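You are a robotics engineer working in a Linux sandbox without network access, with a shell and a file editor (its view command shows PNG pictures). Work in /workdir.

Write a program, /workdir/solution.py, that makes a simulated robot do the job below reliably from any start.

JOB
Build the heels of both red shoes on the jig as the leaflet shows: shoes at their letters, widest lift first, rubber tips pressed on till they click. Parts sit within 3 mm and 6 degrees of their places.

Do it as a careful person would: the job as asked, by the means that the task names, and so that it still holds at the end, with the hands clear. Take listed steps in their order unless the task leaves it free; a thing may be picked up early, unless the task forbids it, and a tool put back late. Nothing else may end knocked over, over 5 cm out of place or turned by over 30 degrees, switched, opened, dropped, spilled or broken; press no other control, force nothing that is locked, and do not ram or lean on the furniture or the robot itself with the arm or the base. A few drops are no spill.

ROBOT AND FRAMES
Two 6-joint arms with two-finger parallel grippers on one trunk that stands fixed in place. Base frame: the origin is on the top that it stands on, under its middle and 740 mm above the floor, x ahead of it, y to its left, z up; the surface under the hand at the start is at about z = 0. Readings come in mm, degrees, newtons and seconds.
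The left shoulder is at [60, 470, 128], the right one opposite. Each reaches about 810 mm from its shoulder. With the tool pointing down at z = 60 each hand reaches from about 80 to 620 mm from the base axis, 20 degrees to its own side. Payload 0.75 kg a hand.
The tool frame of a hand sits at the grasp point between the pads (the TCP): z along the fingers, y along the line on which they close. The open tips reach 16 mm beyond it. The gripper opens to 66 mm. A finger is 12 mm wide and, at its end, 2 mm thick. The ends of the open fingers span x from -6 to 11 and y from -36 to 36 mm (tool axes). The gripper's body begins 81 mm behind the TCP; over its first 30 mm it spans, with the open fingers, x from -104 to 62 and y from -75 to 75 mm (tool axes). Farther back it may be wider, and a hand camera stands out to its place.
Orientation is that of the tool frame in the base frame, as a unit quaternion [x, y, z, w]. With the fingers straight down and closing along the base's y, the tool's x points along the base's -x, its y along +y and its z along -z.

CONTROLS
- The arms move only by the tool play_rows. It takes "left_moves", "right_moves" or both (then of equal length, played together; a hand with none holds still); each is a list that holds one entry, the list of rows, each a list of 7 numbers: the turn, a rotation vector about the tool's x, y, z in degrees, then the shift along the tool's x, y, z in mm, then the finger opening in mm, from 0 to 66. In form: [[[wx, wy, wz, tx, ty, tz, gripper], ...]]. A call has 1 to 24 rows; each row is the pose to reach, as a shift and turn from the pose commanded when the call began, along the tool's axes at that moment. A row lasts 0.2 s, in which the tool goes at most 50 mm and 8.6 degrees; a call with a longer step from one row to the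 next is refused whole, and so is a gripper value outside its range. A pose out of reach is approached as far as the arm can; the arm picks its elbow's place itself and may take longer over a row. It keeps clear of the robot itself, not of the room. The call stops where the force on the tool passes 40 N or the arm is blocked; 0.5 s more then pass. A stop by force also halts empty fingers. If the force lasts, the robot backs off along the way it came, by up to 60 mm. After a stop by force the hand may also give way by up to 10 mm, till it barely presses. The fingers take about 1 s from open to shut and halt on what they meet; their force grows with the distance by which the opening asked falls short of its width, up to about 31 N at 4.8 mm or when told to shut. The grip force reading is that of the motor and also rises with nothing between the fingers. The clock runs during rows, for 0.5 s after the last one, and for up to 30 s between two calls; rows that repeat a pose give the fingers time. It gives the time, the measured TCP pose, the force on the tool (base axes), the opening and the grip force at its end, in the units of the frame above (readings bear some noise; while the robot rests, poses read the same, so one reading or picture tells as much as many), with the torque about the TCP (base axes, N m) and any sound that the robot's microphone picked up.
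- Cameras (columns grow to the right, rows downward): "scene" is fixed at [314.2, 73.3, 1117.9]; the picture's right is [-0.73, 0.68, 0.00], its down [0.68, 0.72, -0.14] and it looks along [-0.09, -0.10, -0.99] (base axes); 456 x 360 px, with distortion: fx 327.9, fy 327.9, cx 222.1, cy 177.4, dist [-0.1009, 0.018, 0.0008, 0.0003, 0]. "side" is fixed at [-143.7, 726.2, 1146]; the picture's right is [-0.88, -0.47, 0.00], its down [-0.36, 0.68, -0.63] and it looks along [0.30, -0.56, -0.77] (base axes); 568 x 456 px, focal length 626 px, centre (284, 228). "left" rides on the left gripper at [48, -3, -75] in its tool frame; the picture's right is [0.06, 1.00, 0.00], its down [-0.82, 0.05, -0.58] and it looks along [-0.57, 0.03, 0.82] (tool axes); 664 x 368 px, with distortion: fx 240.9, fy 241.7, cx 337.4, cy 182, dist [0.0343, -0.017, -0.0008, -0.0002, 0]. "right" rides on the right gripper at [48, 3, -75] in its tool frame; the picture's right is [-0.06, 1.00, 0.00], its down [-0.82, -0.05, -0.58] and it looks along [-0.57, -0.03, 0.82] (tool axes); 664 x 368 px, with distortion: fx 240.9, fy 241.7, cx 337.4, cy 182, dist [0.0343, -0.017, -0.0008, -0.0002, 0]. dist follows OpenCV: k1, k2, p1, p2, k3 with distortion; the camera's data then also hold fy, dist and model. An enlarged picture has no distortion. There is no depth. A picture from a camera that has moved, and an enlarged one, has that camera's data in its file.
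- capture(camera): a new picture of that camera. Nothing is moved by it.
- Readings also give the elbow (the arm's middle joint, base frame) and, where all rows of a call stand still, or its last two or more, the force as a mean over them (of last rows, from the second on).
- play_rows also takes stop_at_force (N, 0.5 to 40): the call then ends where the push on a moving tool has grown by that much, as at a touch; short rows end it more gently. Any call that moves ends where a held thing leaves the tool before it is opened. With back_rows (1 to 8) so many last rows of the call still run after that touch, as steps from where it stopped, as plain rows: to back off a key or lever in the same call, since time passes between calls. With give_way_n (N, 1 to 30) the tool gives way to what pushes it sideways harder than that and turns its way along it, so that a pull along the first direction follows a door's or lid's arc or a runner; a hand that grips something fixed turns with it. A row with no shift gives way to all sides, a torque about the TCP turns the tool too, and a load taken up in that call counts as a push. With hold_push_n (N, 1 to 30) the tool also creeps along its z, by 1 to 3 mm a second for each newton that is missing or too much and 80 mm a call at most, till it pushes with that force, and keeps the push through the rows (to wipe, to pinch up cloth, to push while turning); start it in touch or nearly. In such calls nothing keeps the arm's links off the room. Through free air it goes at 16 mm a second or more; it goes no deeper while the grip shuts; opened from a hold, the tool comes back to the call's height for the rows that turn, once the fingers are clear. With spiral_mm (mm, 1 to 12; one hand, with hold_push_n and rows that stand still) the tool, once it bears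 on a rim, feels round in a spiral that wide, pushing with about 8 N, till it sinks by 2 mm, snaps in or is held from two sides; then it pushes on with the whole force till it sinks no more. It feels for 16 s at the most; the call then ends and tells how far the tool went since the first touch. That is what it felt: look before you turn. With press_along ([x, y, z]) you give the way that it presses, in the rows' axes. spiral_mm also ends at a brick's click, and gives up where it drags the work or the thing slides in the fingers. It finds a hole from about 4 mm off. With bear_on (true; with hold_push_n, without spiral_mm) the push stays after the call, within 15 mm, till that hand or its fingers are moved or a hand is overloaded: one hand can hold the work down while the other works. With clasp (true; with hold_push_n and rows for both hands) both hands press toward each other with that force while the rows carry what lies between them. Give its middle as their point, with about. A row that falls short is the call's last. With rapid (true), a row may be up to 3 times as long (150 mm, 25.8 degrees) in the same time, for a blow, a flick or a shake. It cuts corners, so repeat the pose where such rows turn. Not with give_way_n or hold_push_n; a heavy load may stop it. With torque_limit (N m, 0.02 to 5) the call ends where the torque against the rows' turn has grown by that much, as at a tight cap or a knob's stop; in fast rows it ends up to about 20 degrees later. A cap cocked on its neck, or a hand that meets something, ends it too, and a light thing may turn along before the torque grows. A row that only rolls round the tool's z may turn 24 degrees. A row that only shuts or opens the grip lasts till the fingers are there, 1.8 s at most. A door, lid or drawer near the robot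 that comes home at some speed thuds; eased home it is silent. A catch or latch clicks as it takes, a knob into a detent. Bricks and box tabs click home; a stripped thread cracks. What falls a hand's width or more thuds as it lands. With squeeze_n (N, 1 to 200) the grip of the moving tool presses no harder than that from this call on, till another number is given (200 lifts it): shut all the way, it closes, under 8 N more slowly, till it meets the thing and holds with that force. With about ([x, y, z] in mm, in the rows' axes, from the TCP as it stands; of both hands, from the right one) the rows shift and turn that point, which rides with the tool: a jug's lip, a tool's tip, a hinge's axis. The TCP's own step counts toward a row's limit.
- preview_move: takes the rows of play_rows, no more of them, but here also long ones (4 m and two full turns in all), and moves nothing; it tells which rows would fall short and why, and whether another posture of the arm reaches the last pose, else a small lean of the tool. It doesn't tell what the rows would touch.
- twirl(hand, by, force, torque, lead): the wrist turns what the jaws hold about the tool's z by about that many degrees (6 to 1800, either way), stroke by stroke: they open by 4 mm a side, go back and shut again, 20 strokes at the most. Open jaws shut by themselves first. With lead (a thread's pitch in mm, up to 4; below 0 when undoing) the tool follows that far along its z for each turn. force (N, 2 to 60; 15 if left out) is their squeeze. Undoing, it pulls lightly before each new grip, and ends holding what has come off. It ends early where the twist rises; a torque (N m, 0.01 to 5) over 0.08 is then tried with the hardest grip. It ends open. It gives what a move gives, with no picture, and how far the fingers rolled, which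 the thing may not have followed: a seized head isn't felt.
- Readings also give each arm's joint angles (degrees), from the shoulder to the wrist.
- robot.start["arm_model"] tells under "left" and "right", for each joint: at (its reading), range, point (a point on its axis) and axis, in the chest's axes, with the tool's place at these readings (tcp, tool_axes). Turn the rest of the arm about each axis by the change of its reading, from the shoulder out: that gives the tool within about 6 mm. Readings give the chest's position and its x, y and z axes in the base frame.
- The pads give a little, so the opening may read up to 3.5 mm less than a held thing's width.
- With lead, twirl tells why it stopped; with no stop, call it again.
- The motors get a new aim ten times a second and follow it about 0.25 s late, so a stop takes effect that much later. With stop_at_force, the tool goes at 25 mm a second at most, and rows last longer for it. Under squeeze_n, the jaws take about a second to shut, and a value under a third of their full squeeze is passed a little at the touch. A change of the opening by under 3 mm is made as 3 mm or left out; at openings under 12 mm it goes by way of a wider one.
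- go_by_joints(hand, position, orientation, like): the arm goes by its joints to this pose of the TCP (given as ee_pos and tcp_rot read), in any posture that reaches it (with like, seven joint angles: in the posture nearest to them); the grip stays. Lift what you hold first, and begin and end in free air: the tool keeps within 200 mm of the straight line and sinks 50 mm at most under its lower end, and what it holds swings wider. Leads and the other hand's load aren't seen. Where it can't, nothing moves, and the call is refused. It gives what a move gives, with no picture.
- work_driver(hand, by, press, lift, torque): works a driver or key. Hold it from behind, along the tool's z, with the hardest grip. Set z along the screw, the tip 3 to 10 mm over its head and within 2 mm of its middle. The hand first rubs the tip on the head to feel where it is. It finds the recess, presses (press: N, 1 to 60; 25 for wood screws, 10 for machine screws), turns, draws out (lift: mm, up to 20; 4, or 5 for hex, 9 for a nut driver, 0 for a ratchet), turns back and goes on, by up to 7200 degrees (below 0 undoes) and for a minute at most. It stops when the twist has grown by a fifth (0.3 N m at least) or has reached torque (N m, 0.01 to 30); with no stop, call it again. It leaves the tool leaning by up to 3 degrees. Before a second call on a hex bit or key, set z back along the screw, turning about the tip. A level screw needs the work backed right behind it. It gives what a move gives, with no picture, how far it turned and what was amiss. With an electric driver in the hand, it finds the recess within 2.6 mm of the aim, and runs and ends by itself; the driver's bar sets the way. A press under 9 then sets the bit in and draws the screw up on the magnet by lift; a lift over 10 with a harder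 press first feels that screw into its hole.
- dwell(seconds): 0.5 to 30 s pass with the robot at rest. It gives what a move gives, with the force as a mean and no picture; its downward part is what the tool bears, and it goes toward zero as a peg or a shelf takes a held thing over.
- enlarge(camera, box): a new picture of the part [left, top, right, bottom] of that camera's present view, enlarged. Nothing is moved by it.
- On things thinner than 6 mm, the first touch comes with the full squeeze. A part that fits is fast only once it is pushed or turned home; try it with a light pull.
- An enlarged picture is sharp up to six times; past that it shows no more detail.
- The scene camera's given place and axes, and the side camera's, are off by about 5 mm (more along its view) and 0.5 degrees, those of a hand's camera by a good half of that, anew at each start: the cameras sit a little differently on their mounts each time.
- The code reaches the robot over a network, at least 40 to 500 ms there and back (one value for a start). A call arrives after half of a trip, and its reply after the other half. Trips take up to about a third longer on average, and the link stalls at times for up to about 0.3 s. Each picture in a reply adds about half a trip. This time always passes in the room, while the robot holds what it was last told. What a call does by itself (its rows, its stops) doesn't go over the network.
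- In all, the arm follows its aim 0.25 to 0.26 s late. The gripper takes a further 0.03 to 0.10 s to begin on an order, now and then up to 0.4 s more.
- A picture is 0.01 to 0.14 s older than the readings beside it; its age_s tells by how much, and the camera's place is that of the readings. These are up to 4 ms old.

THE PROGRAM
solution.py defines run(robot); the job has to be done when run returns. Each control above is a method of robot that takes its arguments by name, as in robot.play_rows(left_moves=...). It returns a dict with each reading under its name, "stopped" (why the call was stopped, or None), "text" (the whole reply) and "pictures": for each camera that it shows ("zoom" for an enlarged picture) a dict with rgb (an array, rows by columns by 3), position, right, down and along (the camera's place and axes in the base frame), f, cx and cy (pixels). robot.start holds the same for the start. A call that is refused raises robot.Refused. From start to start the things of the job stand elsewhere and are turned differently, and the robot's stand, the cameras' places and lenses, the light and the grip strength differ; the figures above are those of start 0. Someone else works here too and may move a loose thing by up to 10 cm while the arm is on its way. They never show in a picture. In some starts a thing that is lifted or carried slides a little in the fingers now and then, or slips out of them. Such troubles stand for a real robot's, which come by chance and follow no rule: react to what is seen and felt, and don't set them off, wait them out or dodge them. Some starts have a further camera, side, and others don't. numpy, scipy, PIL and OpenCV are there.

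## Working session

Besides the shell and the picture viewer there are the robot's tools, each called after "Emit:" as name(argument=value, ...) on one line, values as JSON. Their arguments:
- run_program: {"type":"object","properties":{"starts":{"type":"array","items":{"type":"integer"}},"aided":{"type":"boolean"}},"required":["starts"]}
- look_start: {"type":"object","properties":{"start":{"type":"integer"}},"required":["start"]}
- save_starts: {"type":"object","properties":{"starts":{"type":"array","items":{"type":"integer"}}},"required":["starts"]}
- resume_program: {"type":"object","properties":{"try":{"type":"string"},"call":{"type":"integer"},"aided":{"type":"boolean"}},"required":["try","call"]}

Start 0 reads:
clock: 0.0
left_ee_pos: [286.3, 27.1, 228.2]
left_tcp_rot: [0.005, 1.0, 0.01, -0.006]
left_contact_force: [-1.0, 1.0, 0.3]
left_torque: [-0.06, -0.03, -0.01]
left_width: 66.0
left_grip_force: 0.0
left_joint angles: [62.9, 33.0, 0.0, 41.4, 0.0, 107.0, 62.3]
left_elbow: [157.0, 280.0, 346.9]
right_ee_pos: [381.8, -321.0, 260.3]
right_tcp_rot: [-0.002, 1.0, -0.004, -0.009]
right_contact_force: [0.2, -0.7, 0.6]
right_torque: [0.01, 0.01, -0.04]
right_width: 66.0
right_grip_force: 0.0
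right_joint angles: [24.9, 0.1, 0.0, 83.8, 0.0, 97.3, 24.7]
right_elbow: [114.0, -444.8, 428.2]
chest position: [-0.0, 0.0, 128.0]
chest axes: [[1.0, 0.0, 0.0], [0.0, 1.0, 0.0], [0.0, 0.0, 1.0]]
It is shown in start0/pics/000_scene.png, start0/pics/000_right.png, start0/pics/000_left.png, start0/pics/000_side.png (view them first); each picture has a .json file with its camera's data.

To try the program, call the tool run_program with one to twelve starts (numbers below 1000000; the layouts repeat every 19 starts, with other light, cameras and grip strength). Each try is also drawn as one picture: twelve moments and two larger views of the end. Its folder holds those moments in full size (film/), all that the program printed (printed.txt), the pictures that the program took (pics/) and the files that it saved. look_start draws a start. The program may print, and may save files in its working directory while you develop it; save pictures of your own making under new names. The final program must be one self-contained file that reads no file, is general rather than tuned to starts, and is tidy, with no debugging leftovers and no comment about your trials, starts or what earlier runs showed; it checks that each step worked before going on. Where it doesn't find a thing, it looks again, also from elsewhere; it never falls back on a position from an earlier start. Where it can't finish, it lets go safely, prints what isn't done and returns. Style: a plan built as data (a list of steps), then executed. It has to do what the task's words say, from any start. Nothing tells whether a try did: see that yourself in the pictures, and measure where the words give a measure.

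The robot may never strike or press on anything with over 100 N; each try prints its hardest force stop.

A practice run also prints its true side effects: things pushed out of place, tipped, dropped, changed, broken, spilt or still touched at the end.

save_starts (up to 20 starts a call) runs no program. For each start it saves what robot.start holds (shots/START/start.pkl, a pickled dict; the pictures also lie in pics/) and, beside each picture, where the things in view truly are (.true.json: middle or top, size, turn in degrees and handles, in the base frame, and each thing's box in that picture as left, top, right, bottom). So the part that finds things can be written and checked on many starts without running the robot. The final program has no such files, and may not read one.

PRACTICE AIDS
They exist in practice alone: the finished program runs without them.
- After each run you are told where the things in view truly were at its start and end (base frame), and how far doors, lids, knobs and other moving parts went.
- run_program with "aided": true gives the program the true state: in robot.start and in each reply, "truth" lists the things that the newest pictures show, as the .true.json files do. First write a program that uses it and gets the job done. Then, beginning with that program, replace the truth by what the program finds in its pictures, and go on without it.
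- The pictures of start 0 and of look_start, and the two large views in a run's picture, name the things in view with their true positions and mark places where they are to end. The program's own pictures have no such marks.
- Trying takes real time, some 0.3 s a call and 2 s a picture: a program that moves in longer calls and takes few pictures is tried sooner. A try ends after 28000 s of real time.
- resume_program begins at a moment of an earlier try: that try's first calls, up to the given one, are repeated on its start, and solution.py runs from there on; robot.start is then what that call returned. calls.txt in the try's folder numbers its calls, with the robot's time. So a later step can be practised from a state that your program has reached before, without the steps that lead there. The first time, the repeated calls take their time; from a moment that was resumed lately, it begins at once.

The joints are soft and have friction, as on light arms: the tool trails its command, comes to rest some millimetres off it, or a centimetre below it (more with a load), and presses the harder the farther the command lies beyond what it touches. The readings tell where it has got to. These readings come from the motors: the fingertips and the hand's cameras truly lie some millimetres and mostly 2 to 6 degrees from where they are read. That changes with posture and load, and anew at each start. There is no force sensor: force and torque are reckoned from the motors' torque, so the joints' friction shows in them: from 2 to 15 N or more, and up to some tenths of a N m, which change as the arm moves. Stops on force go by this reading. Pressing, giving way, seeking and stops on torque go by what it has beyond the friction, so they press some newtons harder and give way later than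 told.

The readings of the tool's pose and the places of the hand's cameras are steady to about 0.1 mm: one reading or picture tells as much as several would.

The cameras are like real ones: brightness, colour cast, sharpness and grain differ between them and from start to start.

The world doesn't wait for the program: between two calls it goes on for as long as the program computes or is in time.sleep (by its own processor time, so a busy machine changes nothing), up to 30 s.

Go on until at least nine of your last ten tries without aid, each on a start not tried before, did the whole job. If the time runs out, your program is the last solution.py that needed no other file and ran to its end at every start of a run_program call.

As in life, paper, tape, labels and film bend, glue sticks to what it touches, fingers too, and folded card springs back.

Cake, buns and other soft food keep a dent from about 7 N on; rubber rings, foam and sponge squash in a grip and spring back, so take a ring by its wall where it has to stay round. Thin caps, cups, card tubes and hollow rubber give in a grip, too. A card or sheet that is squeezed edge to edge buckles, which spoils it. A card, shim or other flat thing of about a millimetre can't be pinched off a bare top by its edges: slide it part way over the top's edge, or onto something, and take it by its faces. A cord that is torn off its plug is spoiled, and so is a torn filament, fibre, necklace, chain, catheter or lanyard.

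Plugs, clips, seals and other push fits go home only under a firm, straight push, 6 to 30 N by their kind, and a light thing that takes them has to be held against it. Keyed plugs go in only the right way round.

```bash
cd /workdir; ls -laR . | head -60; cat start0/pics/*.json; nproc; python3 -V; pip list 2>/dev/null
```

```text
.:
total 16
drwxr-xr-x  4 agent agent 4096 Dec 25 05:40 .
drwxr-xr-x 22 root  root  4096 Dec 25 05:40 ..
drwxr-xr-x  2 agent agent 4096 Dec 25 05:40 pics
drwxr-xr-x  3 agent agent 4096 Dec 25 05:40 start0

./pics:
total 8
drwxr-xr-x 2 agent agent 4096 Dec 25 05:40 .
drwxr-xr-x 4 agent agent 4096 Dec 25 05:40 ..

./start0:
total 12
drwxr-xr-x 3 agent agent 4096 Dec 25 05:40 .
drwxr-xr-x 4 agent agent 4096 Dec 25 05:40 ..
drwxr-xr-x 2 agent agent 4096 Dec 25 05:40 pics

./start0/pics:
total 1376
drwxr-xr-x 2 agent agent   4096 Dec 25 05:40 .
drwxr-xr-x 3 agent agent   4096 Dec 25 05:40 ..
-rw-r--r-- 1 agent agent    272 Jan  1  1970 000_left.json
-rw-r--r-- 1 agent agent 389035 Jan  1  1970 000_left.png
-rw-r--r-- 1 agent agent    276 Jan  1  1970 000_right.json
-rw-r--r-- 1 agent agent 258170 Jan  1  1970 000_right.png
-rw-r--r-- 1 agent agent    272 Jan  1  1970 000_scene.json
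-rw-r--r-- 1 agent agent 283620 Jan  1  1970 000_scene.png
-rw-r--r-- 1 agent agent    196 Jan  1  1970 000_side.json
-rw-r--r-- 1 agent agent 446189 Jan  1  1970 000_side.png
{"position": [239.8, 23.1, 303.3], "right": [-0.0501, 0.9985, 0.0232], "down": [0.8225, 0.028, 0.5681], "along": [0.5666, 0.0475, -0.8226], "f": 240.9, "cx": 337.4, "cy": 182.0, "fy": 241.7, "dist": [0.0343, -0.017, -0.0008, -0.0002, 0], "model": "radial", "age_s": 0.088}{"position": [334.7, -317.8, 336.9], "right": [0.057, 0.9983, -0.0089], "down": [0.8251, -0.0421, 0.5634], "along": [0.5622, -0.0394, -0.8261], "f": 240.9, "cx": 337.4, "cy": 182.0, "fy": 241.7, "dist": [0.0343, -0.017, -0.0008, -0.0002, 0], "model": "radial", "age_s": 0.087}{"position": [314.2, 73.3, 1117.9], "right": [-0.7293, 0.6842, 0.0], "down": [0.6778, 0.7225, -0.1364], "along": [-0.0933, -0.0995, -0.9907], "f": 327.9, "cx": 222.1, "cy": 177.4, "fy": 327.9, "dist": [-0.1009, 0.018, 0.0008, 0.0003, 0], "model": "radial", "age_s": 0.098}{"position": [-143.7, 726.2, 1146.0], "right": [-0.884, -0.4675, 0.0], "down": [-0.3618, 0.6842, -0.6333], "along": [0.296, -0.5598, -0.7739], "f": 626.4, "cx": 284.0, "cy": 228.0, "age_s": 0.106}2
Python 3.13.15
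```

View /workdir/start0/pics/000_scene.png

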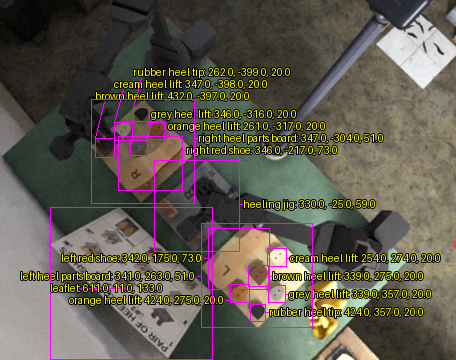

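View /workdir/start0/pics/000_side.png

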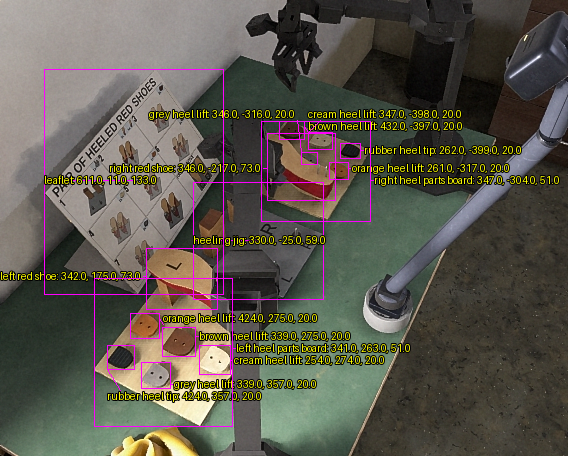

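View /workdir/start0/pics/000_left.png

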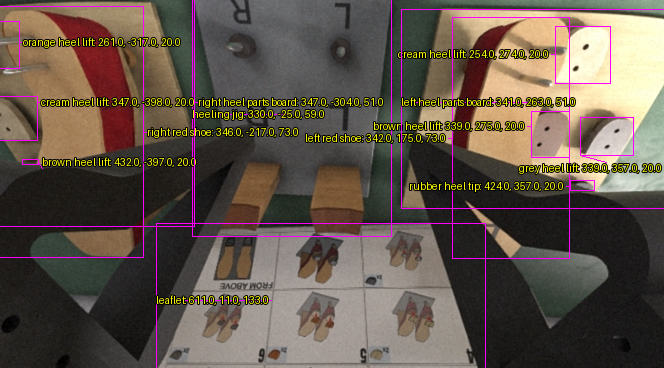

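View /workdir/start0/pics/000_right.png

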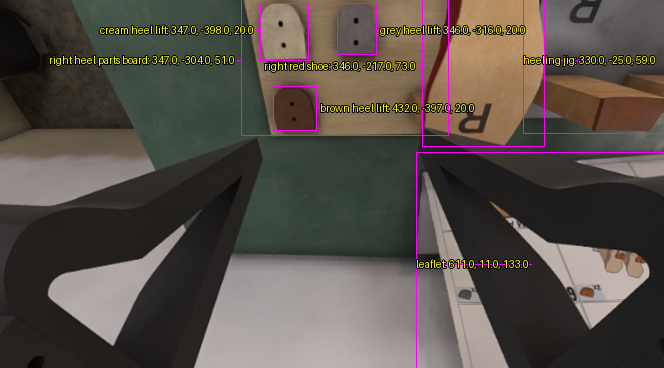

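Emit:
save_starts(starts=[0,1,2,3,4,5,6,7,8,9,10,11,12,13,14,15,16,17,18])

```text
shots/0: start.pkl, pics/000_scene.true.json, pics/000_right.true.json, pics/000_left.true.json, pics/000_side.true.json
shots/1: start.pkl, pics/000_scene.true.json, pics/000_right.true.json, pics/000_left.true.json, pics/000_side.true.json
shots/2: start.pkl, pics/000_scene.true.json, pics/000_right.true.json, pics/000_left.true.json, pics/000_side.true.json
shots/3: start.pkl, pics/000_scene.true.json, pics/000_right.true.json, pics/000_left.true.json, pics/000_side.true.json
shots/4: start.pkl, pics/000_scene.true.json, pics/000_right.true.json, pics/000_left.true.json, pics/000_side.true.json
shots/5: start.pkl, pics/000_scene.true.json, pics/000_right.true.json, pics/000_left.true.json, pics/000_side.true.json
shots/6: start.pkl, pics/000_scene.true.json, pics/000_right.true.json, pics/000_left.true.json, pics/000_side.true.json
shots/7: start.pkl, pics/000_scene.true.json, pics/000_right.true.json, pics/000_left.true.json, pics/000_side.true.json
shots/8: start.pkl, pics/000_scene.true.json, pics/000_right.true.json, pics/000_left.true.json, pics/000_side.true.json
shots/9: start.pkl, pics/000_scene.true.json, pics/000_right.true.json, pics/000_left.true.json, pics/000_side.true.json
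shots/10: start.pkl, pics/000_scene.true.json, pics/000_right.true.json, pics/000_left.true.json, pics/000_side.true.json
shots/11: start.pkl, pics/000_scene.true.json, pics/000_right.true.json, pics/000_left.true.json, pics/000_side.true.json
shots/12: start.pkl, pics/000_scene.true.json, pics/000_right.true.json, pics/000_left.true.json, pics/000_side.true.json
shots/13: start.pkl, pics/000_scene.true.json, pics/000_right.true.json, pics/000_left.true.json, pics/000_side.true.json
shots/14: start.pkl, pics/000_scene.true.json, pics/000_right.true.json, pics/000_left.true.json, pics/000_side.true.json
shots/15: start.pkl, pics/000_scene.true.json, pics/000_right.true.json, pics/000_left.true.json, pics/000_side.true.json
shots/16: start.pkl, pics/000_scene.true.json, pics/000_right.true.json, pics/000_left.true.json, pics/000_side.true.json
shots/17: start.pkl, pics/000_scene.true.json, pics/000_right.true.json, pics/000_left.true.json, pics/000_side.true.json
shots/18: start.pkl, pics/000_scene.true.json, pics/000_right.true.json, pics/000_left.true.json, pics/000_side.true.json
```

```bash
cd /workdir; ls -R shots/0 shots/1; python3 -c "
import pickle,json
s=pickle.load(open('shots/0/start.pkl','rb'))
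for k,v in s.items():
    if k=='pictures':
        for c,p in v.items():
            print(c,{kk:(vv.shape if kk=='rgb' else vv) for kk,vv in p.items()})
    else: print(k,':',v)
"; cat shots/0/pics/000_scene.true.json; python3 -c "import cv2,scipy,numpy,PIL;print(cv2.__version__,scipy.__version__,numpy.__version__,PIL.__version__)"; python3 -c "import matplotlib"; python3 -c "import torch"; python3 -c "import sklearn"; free -g; which gcc g++ cc
```

```text
shots/0:
pics
start.pkl

shots/0/pics:
000_left.json
000_left.png
000_left.true.json
000_right.json
000_right.png
000_right.true.json
000_scene.json
000_scene.png
000_scene.true.json
000_side.json
000_side.png
000_side.true.json

shots/1:
pics
start.pkl

shots/1/pics:
000_left.json
000_left.png
000_left.true.json
000_right.json
000_right.png
000_right.true.json
000_scene.json
000_scene.png
000_scene.true.json
000_side.json
000_side.png
000_side.true.json
stopped : None
text : clock: 0.0
left_ee_pos: [286.3, 27.1, 228.2]
left_tcp_rot: [0.005, 1.0, 0.01, -0.006]
left_contact_force: [-1.0, 1.0, 0.3]
left_torque: [-0.06, -0.03, -0.01]
left_width: 66.0
left_grip_force: 0.0
left_joint angles: [62.9, 33.0, 0.0, 41.4, 0.0, 107.0, 62.3]
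left_elbow: [157.0, 280.0, 346.9]
right_ee_pos: [381.8, -321.0, 260.3]
right_tcp_rot: [-0.002, 1.0, -0.004, -0.009]
right_contact_force: [0.2, -0.7, 0.6]
right_torque: [0.01, 0.01, -0.04]
right_width: 66.0
right_grip_force: 0.0
right_joint angles: [24.9, 0.1, 0.0, 83.8, 0.0, 97.3, 24.7]
right_elbow: [114.0, -444.8, 428.2]
chest position: [-0.0, 0.0, 128.0]
chest axes: [[1.0, 0.0, 0.0], [0.0, 1.0, 0.0], [0.0, 0.0, 1.0]]
clock : 0.0
left_ee_pos : [286.3, 27.1, 228.2]
left_tcp_rot : [0.005, 1.0, 0.01, -0.006]
left_contact_force : [-1.0, 1.0, 0.3]
left_torque : [-0.06, -0.03, -0.01]
left_width : 66.0
left_grip_force : 0.0
left_joint angles : [62.9, 33.0, 0.0, 41.4, 0.0, 107.0, 62.3]
left_elbow : [157.0, 280.0, 346.9]
right_ee_pos : [381.8, -321.0, 260.3]
right_tcp_rot : [-0.002, 1.0, -0.004, -0.009]
right_contact_force : [0.2, -0.7, 0.6]
right_torque : [0.01, 0.01, -0.04]
right_width : 66.0
right_grip_force : 0.0
right_joint angles : [24.9, 0.1, 0.0, 83.8, 0.0, 97.3, 24.7]
right_elbow : [114.0, -444.8, 428.2]
chest position : [-0.0, 0.0, 128.0]
chest axes : [[1.0, 0.0, 0.0], [0.0, 1.0, 0.0], [0.0, 0.0, 1.0]]
scene {'position': array([ 314.2,   73.3, 1117.9]), 'right': array([-0.7293,  0.6842,  0.    ]), 'down': array([ 0.6778,  0.7225, -0.1364]), 'along': array([-0.0933, -0.0995, -0.9907]), 'f': 327.9, 'cx': 222.1, 'cy': 177.4, 'fy': 327.9, 'dist': array([-0.1009,  0.018 ,  0.0008,  0.0003,  0.    ]), 'model': 'radial', 'age_s': 0.098, 'rgb': (360, 456, 3)}
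right {'position': array([ 334.7, -317.8,  336.9]), 'right': array([ 0.057 ,  0.9983, -0.0089]), 'down': array([ 0.8251, -0.0421,  0.5634]), 'along': array([ 0.5622, -0.0394, -0.8261]), 'f': 240.9, 'cx': 337.4, 'cy': 182.0, 'fy': 241.7, 'dist': array([ 0.0343, -0.017 , -0.0008, -0.0002,  0.    ]), 'model': 'radial', 'age_s': 0.087, 'rgb': (368, 664, 3)}
left {'position': array([239.8,  23.1, 303.3]), 'right': array([-0.0501,  0.9985,  0.0232]), 'down': array([0.8225, 0.028 , 0.5681]), 'along': array([ 0.5666,  0.0475, -0.8226]), 'f': 240.9, 'cx': 337.4, 'cy': 182.0, 'fy': 241.7, 'dist': array([ 0.0343, -0.017 , -0.0008, -0.0002,  0.    ]), 'model': 'radial', 'age_s': 0.088, 'rgb': (368, 664, 3)}
side {'position': array([-143.7,  726.2, 1146. ]), 'right': array([-0.884 , -0.4675,  0.    ]), 'down': array([-0.3618,  0.6842, -0.6333]), 'along': array([ 0.296 , -0.5598, -0.7739]), 'f': 626.4, 'cx': 284.0, 'cy': 228.0, 'age_s': 0.106, 'rgb': (456, 568, 3)}
arm_model : {'left': {'at': [62.92, 33.02, 0.0, 41.39, 0.04, 107.01, 62.33], 'range': [[-175.0, 175.0], [-104.0, 70.0], [0.0, 0.0], [2.0, 178.0], [-175.0, 175.0], [-105.0, 126.0], [-175.0, 175.0]], 'point': [[60.0, 470.0, -48.0], [60.0, 470.0, 0.0], [60.0, 470.0, 0.0], [157.2, 280.0, 219.1], [244.8, 108.5, 272.9], [288.7, 22.7, 299.8], [287.4, 25.0, 195.0]], 'axis': [[0.0, 0.0, -1.0], [0.8904, 0.4552, 0.0], [0.0, 0.0, 0.0], [0.8904, 0.4552, 0.0], [-0.4385, 0.8576, -0.2688], [0.8905, 0.455, -0.0008], [0.012, -0.0217, 0.9997]], 'slides': [False, False, False, False, False, False, False], 'tcp': [286.4, 27.0, 100.1], 'tool_axes': [[-0.9999, 0.0096, 0.0114], [0.0098, 0.9997, 0.0216], [-0.0112, 0.0217, -0.9997]]}, 'right': {'at': [24.89, 0.09, 0.0, 83.75, -0.04, 97.29, 24.68], 'range': [[-175.0, 175.0], [-104.0, 70.0], [0.0, 0.0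], [2.0, 178.0], [-175.0, 175.0], [-105.0, 126.0], [-175.0, 175.0]], 'point': [[60.0, -470.0, -48.0], [60.0, -470.0, 0.0], [60.0, -470.0, 0.0], [114.4, -444.7, 299.9], [294.8, -361.1, 321.4], [385.0, -319.2, 332.2], [383.2, -320.2, 227.4]], 'axis': [[0.0, 0.0, 1.0], [-0.4209, 0.9071, 0.0], [0.0, 0.0, 0.0], [-0.4209, 0.9071, 0.0], [0.9019, 0.4184, 0.1074], [-0.4208, 0.9072, -0.0008], [-0.0175, -0.009, -0.9998]], 'slides': [False, False, False, False, False, False, False], 'tcp': [381.6, -321.0, 132.4], 'tool_axes': [[-0.9999, -0.0028, 0.0168], [-0.0029, 1.0, -0.0089], [-0.0168, -0.009, -0.9998]]}}
{"time_s": 0.0, "things": [{"name": "heeling jig", "centre": [330.0, -25.0, 59.0], "size": [200.0, 240.0, 118.0], "yaw": -90.0, "tilt": 0, "foot_top_z": [0.0, 118.0], "box": [154, 160, 239, 251]}, {"name": "left red shoe", "centre": [342.0, 175.0, 73.0], "size": [226.0, 80.0, 114.0], "yaw": 0.0, "tilt": 0, "foot_top_z": [16.0, 130.0], "box": [208, 228, 269, 289]}, {"name": "brown heel lift", "centre": [339.0, 275.0, 20.0], "size": [56.0, 55.0, 7.0], "yaw": 1.0, "tilt": 0, "foot_top_z": [16.0, 23.0], "box": [248, 265, 268, 286]}, {"name": "cream heel lift", "centre": [254.0, 274.0, 20.0], "size": [53.0, 51.0, 7.0], "yaw": 1.0, "tilt": 0, "foot_top_z": [16.0, 23.0], "box": [267, 248, 286, 266]}, {"name": "orange heel lift", "centre": [424.0, 275.0, 20.0], "size": [50.0, 47.0, 7.0], "yaw": 1.0, "tilt": 0, "foot_top_z": [16.0, 23.0], "box": [230, 284, 249, 302]}, {"name": "grey heel lift", "centre": [339.0, 357.0, 20.0], "size": [46.0, 44.0, 7.0], "yaw": 1.0, "tilt": 0, "foot_top_z": [16.0, 23.0], "box": [268, 285, 285, 302]}, {"name": "right red shoe", "centre": [346.0, -217.0, 73.0], "size": [226.0, 80.0, 114.0], "yaw": 1.0, "tilt": 0, "foot_top_z": [16.0, 130.0], "box": [118, 136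, 182, 190]}, {"name": "brown heel lift", "centre": [432.0, -397.0, 20.0], "size": [56.0, 55.0, 7.0], "yaw": 1.0, "tilt": 0, "foot_top_z": [16.0, 23.0], "box": [95, 138, 114, 157]}, {"name": "cream heel lift", "centre": [347.0, -398.0, 20.0], "size": [53.0, 51.0, 7.0], "yaw": 1.0, "tilt": 0, "foot_top_z": [16.0, 23.0], "box": [114, 122, 132, 140]}, {"name": "orange heel lift", "centre": [261.0, -317.0, 20.0], "size": [50.0, 47.0, 7.0], "yaw": 1.0, "tilt": 0, "foot_top_z": [16.0, 23.0], "box": [147, 122, 164, 139]}, {"name": "grey heel lift", "centre": [346.0, -316.0, 20.0], "size": [46.0, 44.0, 7.0], "yaw": 1.0, "tilt": 0, "foot_top_z": [16.0, 23.0], "box": [130, 140, 147, 155]}, {"name": "rubber heel tip", "centre": [424.0, 357.0, 20.0], "size": [43.0, 40.0, 8.0], "yaw": 1.0, "tilt": 0, "foot_top_z": [16.0, 24.0], "box": [250, 304, 265, 321]}, {"name": "rubber heel tip", "centre": [262.0, -399.0, 20.0], "size": [43.0, 40.0, 8.0], "yaw": 1.0, "tilt": 0, "foot_top_z": [16.0, 24.0], "box": [133, 107, 149, 121]}, {"name": "right heel parts board", "centre": [347.0, -304.0, 51.0], "size": [270.0, 250.0, 102.0], "yaw": -89.0, "tilt": 0, "foot_top_z": [0.0, 102.0], "box": [91, 99, 194, 203]}, {"name": "left heel parts board", "centre": [341.0, 263.0, 51.0], "size": [270.0, 250.0, 102.0], "yaw": -89.0, "tilt": 0, "foot_top_z": [0.0, 102.0], "box": [201, 223, 312, 327]}, {"name": "leaflet", "centre": [611.0, 11.0, 133.0], "size": [420.0, 193.0, 265.0], "yaw": -85.0, "tilt": 0, "foot_top_z": [0.0, 265.0], "box": [50, 207, 212, 359]}]}4.12.0 1.16.1 2.3.5 12.3.0
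               total        used        free      shared  buff/cache   available
Mem:               3           0           3           0           0           3
Swap:              0           0           0Traceback (most recent call last):
  File "<string>", line 1, in <module>
    import matplotlib
ModuleNotFoundError: No module named 'matplotlib'
Traceback (most recent call last):
  File "<string>", line 1, in <module>
    import torch
ModuleNotFoundError: No module named 'torch'
Traceback (most recent call last):
  File "<string>", line 1, in <module>
    import sklearn
ModuleNotFoundError: No module named 'sklearn'
which: no gcc in (/usr/local/sbin:/usr/local/bin:/usr/sbin:/usr/bin:/sbin:/bin)
which: no g++ in (/usr/local/sbin:/usr/local/bin:/usr/sbin:/usr/bin:/sbin:/bin)
which: no cc in (/usr/local/sbin:/usr/local/bin:/usr/sbin:/usr/bin:/sbin:/bin)
```

```bash
cd /workdir; mkdir -p tmp; cat > mont.py <<'E'
import pickle,cv2,numpy as np,sys
def load(i): return pickle.load(open(f'shots/{i}/start.pkl','rb'))
if __name__=='__main__':
    for i in range(19):
        s=load(i); print(i,s['left_ee_pos'],s['right_ee_pos'],[(c,p['rgb'].shape,round(p['f']),np.round(p['position']).tolist()) for c,p in s['pictures'].items() if c in('scene','side')], s['pictures']['left']['rgb'].shape, s['pictures']['left']['f'], s['chest position'])
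    s=load(0)
    for c in s['pictures']:
        cv2.imwrite(f'tmp/s0_{c}.png',cv2.resize(s['pictures'][c]['rgb'][:,:,::-1],None,fx=2.5,fy=2.5,interpolation=cv2.INTER_CUBIC))
E
python3 mont.py
```

```text
0 [286.3, 27.1, 228.2] [381.8, -321.0, 260.3] [('scene', (360, 456, 3), 328, [314.0, 73.0, 1118.0]), ('side', (456, 568, 3), 626, [-144.0, 726.0, 1146.0])] (368, 664, 3) 240.9 [-0.0, 0.0, 128.0]
1 [338.2, 100.5, 229.0] [325.1, -135.6, 229.4] [('scene', (360, 456, 3), 385, [-335.0, -560.0, 470.0]), ('side', (456, 568, 3), 626, [-244.0, 1187.0, 1301.0])] (368, 664, 3) 240.9 [0.0, 0.0, 128.1]
2 [316.0, 157.8, 230.4] [313.9, -161.3, 230.4] [('scene', (360, 456, 3), 445, [75.0, 925.0, 476.0]), ('side', (456, 568, 3), 626, [-164.0, 929.0, 1561.0])] (368, 664, 3) 240.9 [0.1, -0.1, 128.0]
3 [285.5, 41.9, 265.7] [329.2, -257.0, 231.1] [('scene', (360, 456, 3), 447, [175.0, -1215.0, 422.0]), ('side', (456, 568, 3), 518, [-58.0, 467.0, 924.0])] (368, 664, 3) 240.9 [0.1, 0.1, 128.0]
4 [286.7, 33.6, 265.8] [343.3, -398.9, 254.4] [('scene', (360, 456, 3), 345, [67.0, 222.0, 1063.0]), ('side', (456, 568, 3), 463, [586.0, 543.0, 833.0])] (368, 664, 3) 240.9 [-0.1, 0.1, 127.9]
5 [333.7, 115.6, 229.3] [323.2, -142.1, 263.3] [('scene', (360, 456, 3), 414, [467.0, 936.0, 484.0]), ('side', (456, 568, 3), 626, [-87.0, 847.0, 1148.0])] (368, 664, 3) 240.9 [0.1, -0.1, 128.0]
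6 [332.1, 121.0, 258.4] [313.9, -160.1, 230.0] [('scene', (360, 456, 3), 366, [-363.0, -545.0, 434.0]), ('side', (456, 568, 3), 626, [-216.0, 1077.0, 1420.0])] (368, 664, 3) 240.9 [0.0, 0.0, 128.1]
7 [332.2, 119.9, 229.2] [316.5, -157.0, 265.8] [('scene', (360, 456, 3), 380, [-345.0, -529.0, 557.0]), ('side', (456, 568, 3), 558, [63.0, 40.0, 1094.0])] (368, 664, 3) 240.9 [0.2, 0.1, 128.0]
8 [281.7, 65.1, 280.5] [335.7, -249.4, 273.5] [('scene', (360, 456, 3), 386, [-339.0, -564.0, 517.0]), ('side', (456, 568, 3), 626, [-276.0, 913.0, 1489.0])] (368, 664, 3) 240.9 [0.0, 0.1, 128.1]
9 [345.6, 69.1, 228.4] [360.0, -210.6, 229.9] [('scene', (360, 456, 3), 366, [628.0, -731.0, 567.0]), ('side', (456, 568, 3), 626, [-605.0, -1474.0, 1506.0])] (368, 664, 3) 240.9 [0.1, 0.1, 128.0]
10 [287.6, -0.2, 227.6] [307.9, -284.0, 320.1] [('scene', (360, 456, 3), 447, [103.0, -890.0, 440.0]), ('side', (456, 568, 3), 626, [-272.0, 738.0, 1046.0])] (368, 664, 3) 240.9 [-0.1, 0.2, 128.0]
11 [336.9, 104.7, 228.5] [359.2, -212.3, 230.4] [('scene', (360, 456, 3), 447, [-533.0, 1413.0, 806.0]), ('side', (456, 568, 3), 493, [-318.0, -437.0, 673.0])] (368, 664, 3) 240.9 [0.0, -0.1, 127.9]
12 [333.7, 114.8, 228.7] [360.7, -209.9, 230.0] [('scene', (360, 456, 3), 447, [75.0, 953.0, 342.0]), ('side', (456, 568, 3), 573, [-186.0, -461.0, 765.0])] (368, 664, 3) 240.9 [0.0, -0.1, 128.1]
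13 [277.8, 79.6, 279.5] [359.8, -211.0, 230.5] [('scene', (360, 456, 3), 447, [156.0, -1212.0, 445.0]), ('side', (456, 568, 3), 626, [-400.0, 721.0, 1044.0])] (368, 664, 3) 240.9 [0.1, 0.1, 128.0]
14 [314.9, 160.2, 230.2] [330.8, -118.5, 229.5] [('scene', (360, 456, 3), 380, [-21.0, 226.0, 1045.0]), ('side', (456, 568, 3), 626, [-143.0, 896.0, 1061.0])] (368, 664, 3) 240.9 [0.0, 0.0, 128.1]
15 [284.9, 46.6, 273.9] [299.4, -187.6, 270.1] [('scene', (360, 456, 3), 447, [-233.0, -1522.0, 577.0]), ('side', (456, 568, 3), 626, [-115.0, 737.0, 1191.0])] (368, 664, 3) 240.9 [-0.1, -0.2, 127.9]
16 [348.8, 52.3, 228.1] [386.8, -332.4, 230.8] [('scene', (360, 456, 3), 326, [498.0, 289.0, 1052.0]), ('side', (456, 568, 3), 544, [-208.0, 555.0, 796.0])] (368, 664, 3) 240.9 [-0.0, 0.1, 128.0]
17 [394.7, 468.5, 223.6] [365.9, -326.6, 231.0] [('scene', (360, 456, 3), 405, [299.0, 911.0, 562.0]), ('side', (456, 568, 3), 552, [-17.0, 562.0, 943.0])] (368, 664, 3) 240.9 [-0.1, 0.0, 127.9]
18 [339.3, 98.0, 229.0] [300.1, -186.7, 295.7] [('scene', (360, 456, 3), 447, [-266.0, -1488.0, 462.0]), ('side', (456, 568, 3), 626, [-593.0, 1597.0, 1476.0])] (368, 664, 3) 240.9 [-0.0, -0.1, 127.9]
```

View /workdir/tmp/s0_side.png

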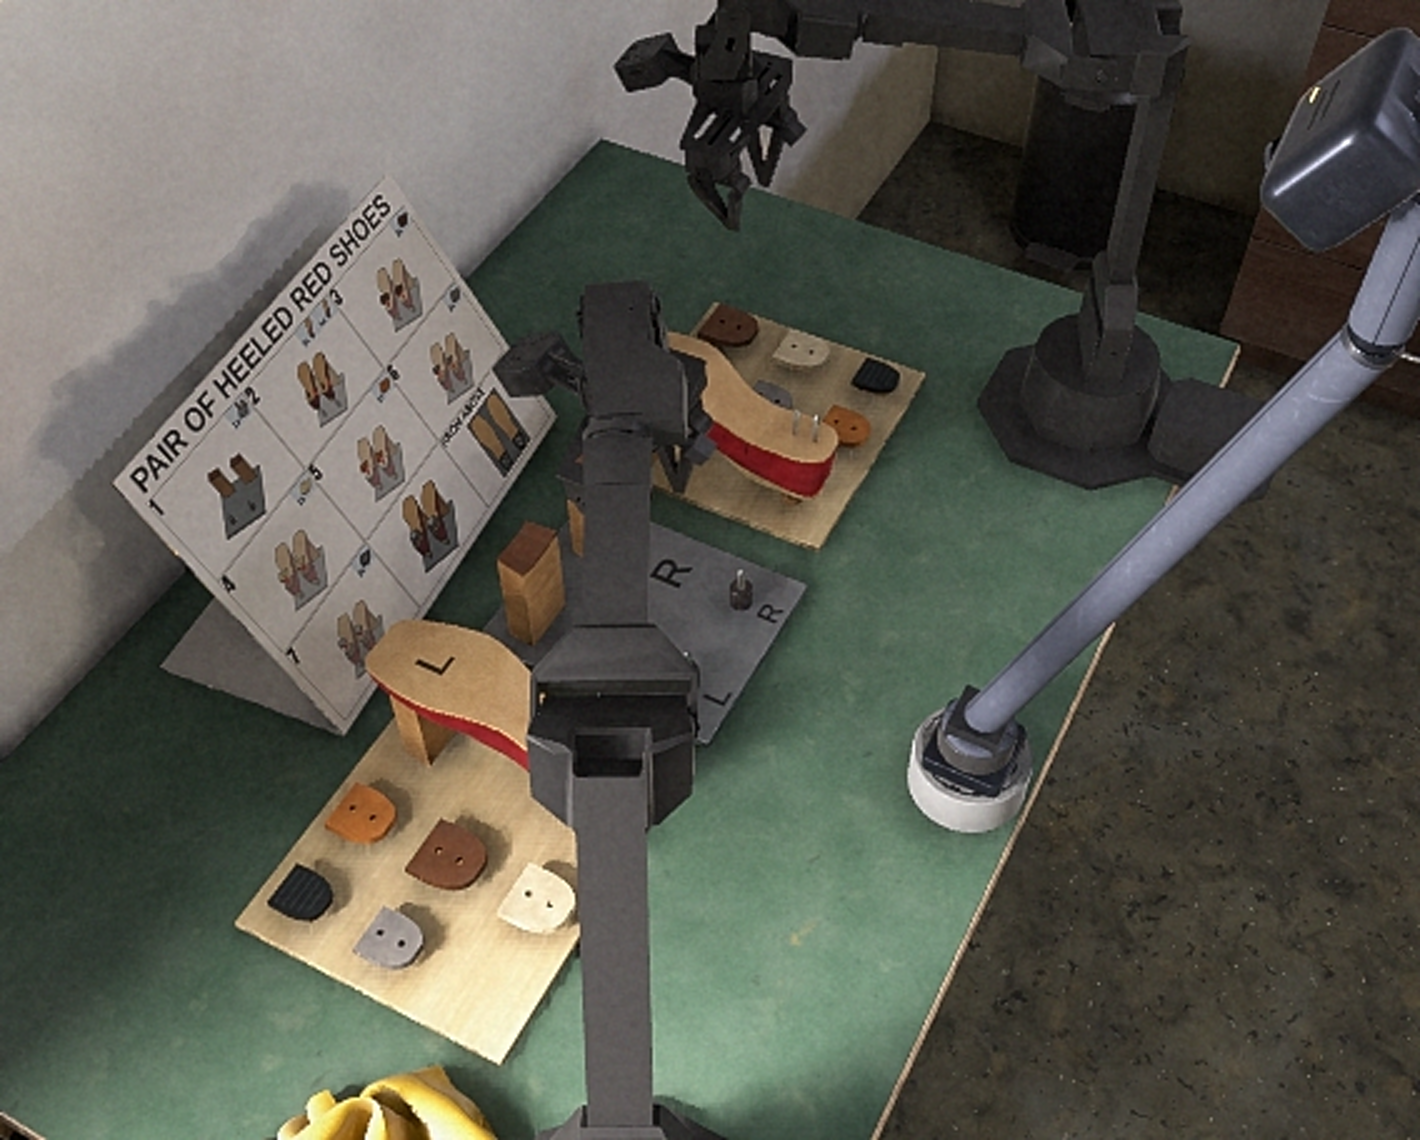

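View /workdir/tmp/s0_left.png

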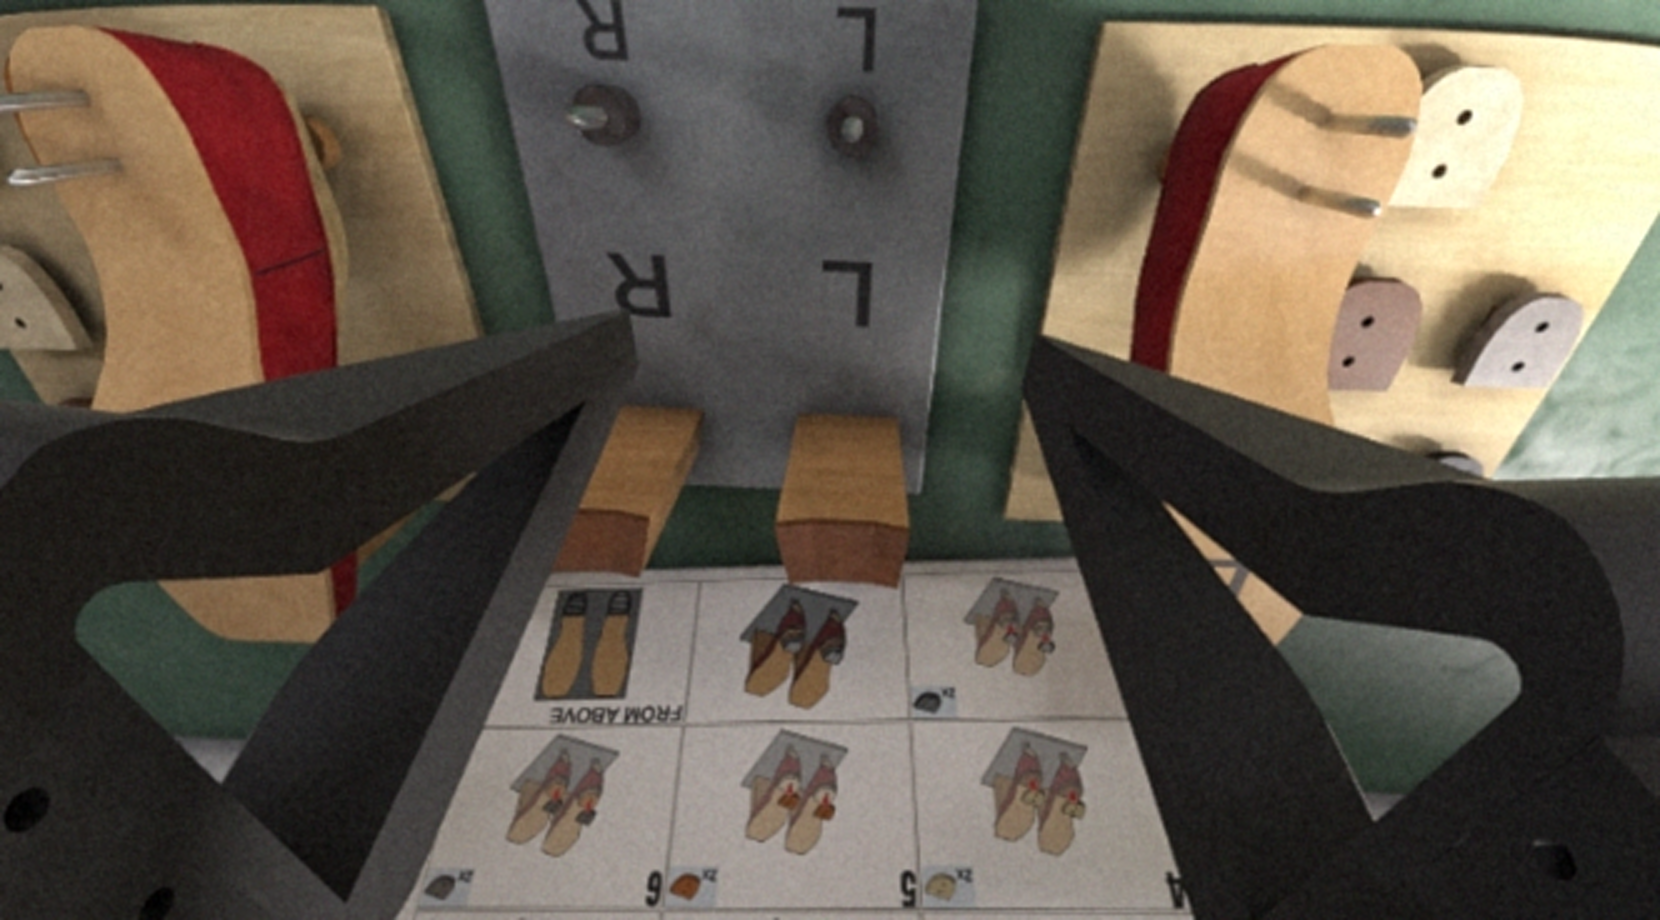

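```bash
cd /workdir; cat > lay.py <<'E'
import json,glob
def truth(i):
    d={}
    for f in sorted(glob.glob(f'shots/{i}/pics/*.true.json')):
        for t in json.load(open(f))['things']:
            d[(t['name'],tuple(t['centre']))]=t
    return list(d.values())
if __name__=='__main__':
  for i in range(19):
    print('---',i)
    T=sorted(truth(i),key=lambda t:(t['name'],t['centre'][1]))
    print(' | '.join(f"{t['name'].replace(' heel','').replace(' lift','').replace('red ','')} {int(t['centre'][0])},{int(t['centre'][1])} y{int(t['yaw'])}"+('' if 'lift' in t['name'] and i else f" s{[int(v) for v in t['size']]}" if i==0 else '') for t in T))
E
python3 lay.py; python3 - <<'E'
import sys; sys.path.insert(0,'/workdir')
from lay import *
import collections
c=collections.Counter()
for i in range(19):
    for t in truth(i): c[(t['name'],tuple(t['size']),tuple(t['foot_top_z']))]+=1
for k,v in sorted(c.items()): print(k,v)
E
```

```text
--- 0
brown 432,-397 y1 s[56, 55, 7] | brown 339,275 y1 s[56, 55, 7] | cream 347,-398 y1 s[53, 51, 7] | cream 254,274 y1 s[53, 51, 7] | grey 346,-316 y1 s[46, 44, 7] | grey 339,357 y1 s[46, 44, 7] | heeling jig 330,-25 y-90 s[200, 240, 118] | leaflet 611,11 y-85 s[420, 193, 265] | left parts board 341,263 y-89 s[270, 250, 102] | left shoe 342,175 y0 s[226, 80, 114] | orange 261,-317 y1 s[50, 47, 7] | orange 424,275 y1 s[50, 47, 7] | right parts board 347,-304 y-89 s[270, 250, 102] | right shoe 346,-217 y1 s[226, 80, 114] | rubber tip 262,-399 y1 s[43, 40, 8] | rubber tip 424,357 y1 s[43, 40, 8]
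--- 1
brown 432,-283 y7 | brown 345,345 y-2 | cream 348,-294 y7 | cream 260,349 y-2 | grey 338,-212 y7 | grey 349,427 y-2 | heeling jig 330,75 y-90 | leaflet 614,-9 y-94 | left parts board 347,333 y-92 | left shoe 343,246 y-2 | orange 253,-223 y7 | orange 430,342 y-2 | right parts board 338,-200 y-83 | right shoe 327,-114 y7 | rubber tip 264,-304 y7 | rubber tip 434,424 y-2
--- 2
brown 449,-287 y-2 | brown 338,357 y0 | cream 364,-285 y-2 | cream 253,357 y0 | grey 366,-203 y-2 | grey 338,439 y0 | heeling jig 330,75 y-90 | leaflet 636,131 y-93 | left parts board 340,345 y-90 | left shoe 314,243 y-1 | orange 281,-200 y-2 | orange 423,357 y0 | right parts board 368,-191 y-92 | right shoe 303,-77 y-147 | rubber tip 279,-282 y-2 | rubber tip 423,439 y0
--- 3
brown 423,-339 y0 | brown 336,307 y1 | cream 338,-339 y0 | cream 251,306 y1 | grey 339,-257 y0 | grey 335,389 y1 | heeling jig 330,25 y-90 | leaflet 632,-7 y-90 | left parts board 338,295 y-89 | left shoe 339,207 y1 | orange 253,-257 y0 | orange 421,307 y1 | right parts board 340,-245 y-90 | right shoe 340,-158 y0 | rubber tip 254,-339 y0 | rubber tip 421,389 y1
--- 4
brown 420,-394 y1 | brown 337,256 y-2 | cream 335,-396 y1 | cream 252,259 y-2 | grey 334,-314 y1 | grey 340,338 y-2 | heeling jig 330,-25 y-90 | leaflet 593,-130 y-93 | left parts board 339,244 y-92 | left shoe 336,157 y-2 | orange 248,-315 y1 | orange 422,254 y-2 | right parts board 335,-302 y-89 | right shoe 333,-214 y1 | rubber tip 250,-397 y1 | rubber tip 425,336 y-2
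--- 5
brown 460,-279 y3 | brown 339,366 y-1 | cream 376,-284 y3 | cream 254,368 y-1 | grey 371,-202 y3 | grey 341,448 y-1 | heeling jig 330,75 y-90 | leaflet 639,-2 y-89 | left parts board 341,354 y-91 | left shoe 339,266 y-1 | orange 286,-207 y3 | orange 424,364 y-1 | right parts board 372,-190 y-87 | right shoe 305,-87 y10 | rubber tip 291,-288 y3 | rubber tip 427,446 y-1
--- 6
brown 429,-294 y3 | brown 346,348 y-1 | cream 344,-298 y3 | cream 261,349 y-1 | grey 340,-216 y3 | grey 347,430 y-1 | heeling jig 330,75 y-90 | leaflet 629,25 y-93 | left parts board 347,336 y-91 | left shoe 346,249 y-1 | orange 255,-221 y3 | orange 431,347 y-1 | right parts board 341,-204 y-87 | right shoe 336,-117 y3 | rubber tip 260,-303 y3 | rubber tip 432,429 y-1
--- 7
brown 425,-290 y1 | brown 344,347 y1 | cream 340,-291 y1 | cream 259,346 y1 | grey 340,-209 y1 | grey 344,429 y1 | heeling jig 330,75 y-90 | leaflet 594,86 y-90 | left parts board 346,335 y-89 | left shoe 347,247 y1 | orange 255,-210 y1 | orange 429,348 y1 | right parts board 341,-197 y-89 | right shoe 340,-109 y1 | rubber tip 256,-292 y1 | rubber tip 429,430 y1
--- 8
brown 424,-326 y-2 | brown 338,307 y0 | cream 339,-323 y-2 | cream 253,307 y0 | grey 342,-241 y-2 | grey 339,389 y0 | heeling jig 330,25 y-90 | leaflet 618,92 y-94 | left parts board 340,295 y-90 | left shoe 340,208 y0 | orange 257,-238 y-2 | orange 423,307 y0 | right parts board 344,-229 y-92 | right shoe 346,-142 y-2 | rubber tip 254,-320 y-2 | rubber tip 424,389 y0
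--- 9
brown 421,-342 y0 | brown 341,326 y-4 | cream 336,-343 y0 | cream 256,331 y-4 | grey 336,-261 y0 | grey 346,408 y-4 | heeling jig 330,25 y-90 | leaflet 614,-22 y-89 | left parts board 342,314 y-94 | left shoe 336,227 y-4 | orange 251,-261 y0 | orange 426,321 y-4 | right parts board 338,-249 y-90 | right shoe 337,-161 y0 | rubber tip 252,-343 y0 | rubber tip 431,402 y-4
--- 10
brown 437,-383 y3 | brown 347,258 y-1 | cream 352,-387 y3 | cream 262,260 y-1 | grey 348,-305 y3 | grey 349,340 y-1 | heeling jig 330,-25 y-90 | leaflet 616,50 y-86 | left parts board 349,246 y-91 | left shoe 347,159 y-1 | orange 263,-310 y3 | orange 432,256 y-1 | right parts board 349,-293 y-87 | right shoe 344,-206 y3 | rubber tip 267,-392 y3 | rubber tip 434,338 y-1
--- 11
brown 441,-277 y6 | brown 336,378 y-5 | cream 356,-286 y6 | cream 252,386 y-5 | grey 348,-204 y6 | grey 344,460 y-5 | heeling jig 330,75 y-90 | leaflet 624,59 y-96 | left parts board 337,366 y-95 | left shoe 329,279 y-5 | orange 264,-212 y6 | orange 421,370 y-5 | right parts board 349,-192 y-84 | right shoe 340,-105 y6 | rubber tip 272,-294 y6 | rubber tip 428,452 y-5
--- 12
brown 418,-279 y0 | brown 334,361 y2 | cream 334,-278 y0 | cream 249,359 y2 | grey 334,-196 y0 | grey 332,443 y2 | heeling jig 330,75 y-90 | leaflet 632,36 y-92 | left parts board 336,349 y-88 | left shoe 338,262 y2 | orange 249,-196 y0 | orange 419,363 y2 | right parts board 335,-184 y-90 | right shoe 336,-97 y0 | rubber tip 249,-278 y0 | rubber tip 417,445 y2
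--- 13
brown 424,-340 y1 | brown 353,330 y-6 | cream 340,-341 y1 | cream 268,339 y-6 | grey 339,-259 y1 | grey 361,412 y-6 | heeling jig 330,25 y-90 | leaflet 618,93 y-90 | left parts board 353,318 y-96 | left shoe 345,231 y-6 | orange 254,-260 y1 | orange 438,322 y-6 | right parts board 340,-247 y-89 | right shoe 339,-160 y1 | rubber tip 255,-342 y1 | rubber tip 446,404 y-6
--- 14
brown 425,-274 y0 | brown 340,359 y1 | cream 340,-274 y0 | cream 255,357 y1 | grey 341,-192 y0 | grey 338,441 y1 | heeling jig 330,75 y-90 | leaflet 610,168 y-97 | left parts board 342,347 y-89 | left shoe 344,260 y1 | orange 256,-191 y0 | orange 425,361 y1 | right parts board 342,-180 y-90 | right shoe 343,-92 y0 | rubber tip 255,-273 y0 | rubber tip 424,443 y1
--- 15
brown 422,-346 y0 | brown 350,331 y-5 | cream 337,-346 y0 | cream 266,338 y-5 | grey 337,-264 y0 | grey 358,413 y-5 | heeling jig 330,25 y-90 | leaflet 625,-32 y-90 | left parts board 351,319 y-95 | left shoe 344,232 y-5 | orange 252,-264 y0 | orange 435,324 y-5 | right parts board 339,-252 y-90 | right shoe 339,-164 y0 | rubber tip 252,-346 y0 | rubber tip 442,406 y-5
--- 16
brown 423,-339 y0 | brown 340,324 y3 | cream 338,-339 y0 | cream 255,319 y3 | grey 339,-257 y0 | grey 335,406 y3 | heeling jig 330,25 y-90 | leaflet 605,-48 y-86 | left parts board 342,312 y-87 | left shoe 347,225 y3 | orange 253,-257 y0 | orange 425,329 y3 | right parts board 340,-245 y-90 | right shoe 340,-158 y0 | rubber tip 254,-339 y0 | rubber tip 420,411 y3
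--- 17Traceback (most recent call last):
  File "/workdir/lay.py", line 12, in <module>
    print(' | '.join(f"{t['name'].replace(' heel','').replace(' lift','').replace('red ','')} {int(t['centre'][0])},{int(t['centre'][1])} y{int(t['yaw'])}"+('' if 'lift' in t['name'] and i else f" s{[int(v) for v in t['size']]}" if i==0 else '') for t in T))
          ~~~~~~~~~~^^^^^^^^^^^^^^^^^^^^^^^^^^^^^^^^^^^^^^^^^^^^^^^^^^^^^^^^^^^^^^^^^^^^^^^^^^^^^^^^^^^^^^^^^^^^^^^^^^^^^^^^^^^^^^^^^^^^^^^^^^^^^^^^^^^^^^^^^^^^^^^^^^^^^^^^^^^^^^^^^^^^^^^^^^^^^^^^^^^^^^^^^^^^^^^^^^^^^^^^^^^^^^^^^^^^^^^^^^^^^^^^^^^^^^^^^^^^^
  File "/workdir/lay.py", line 12, in <genexpr>
    print(' | '.join(f"{t['name'].replace(' heel','').replace(' lift','').replace('red ','')} {int(t['centre'][0])},{int(t['centre'][1])} y{int(t['yaw'])}"+('' if 'lift' in t['name'] and i else f" s{[int(v) for v in t['size']]}" if i==0 else '') for t in T))
                                                                                                                                                ~^^^^^^^
KeyError: 'yaw'
Traceback (most recent call last):
  File "<stdin>", line 6, in <module>
KeyError: 'size'
```

```bash
cd /workdir; python3 - <<'E'
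from mont import *
for c,name in (('scene','scene'),('side','side')):
  for part,rng in enumerate((range(0,9),range(9,18))):
    ims=[cv2.putText(cv2.resize(load(i)['pictures'][c]['rgb'][:,:,::-1].copy(),(568,456)),str(i),(5,25),0,1,(0,255,255),2) for i in rng]
    cv2.imwrite(f'tmp/m_{c}{part}.png',np.vstack([np.hstack(ims[k:k+3]) for k in (0,3,6)]))
E
```

```text
(no output)
```

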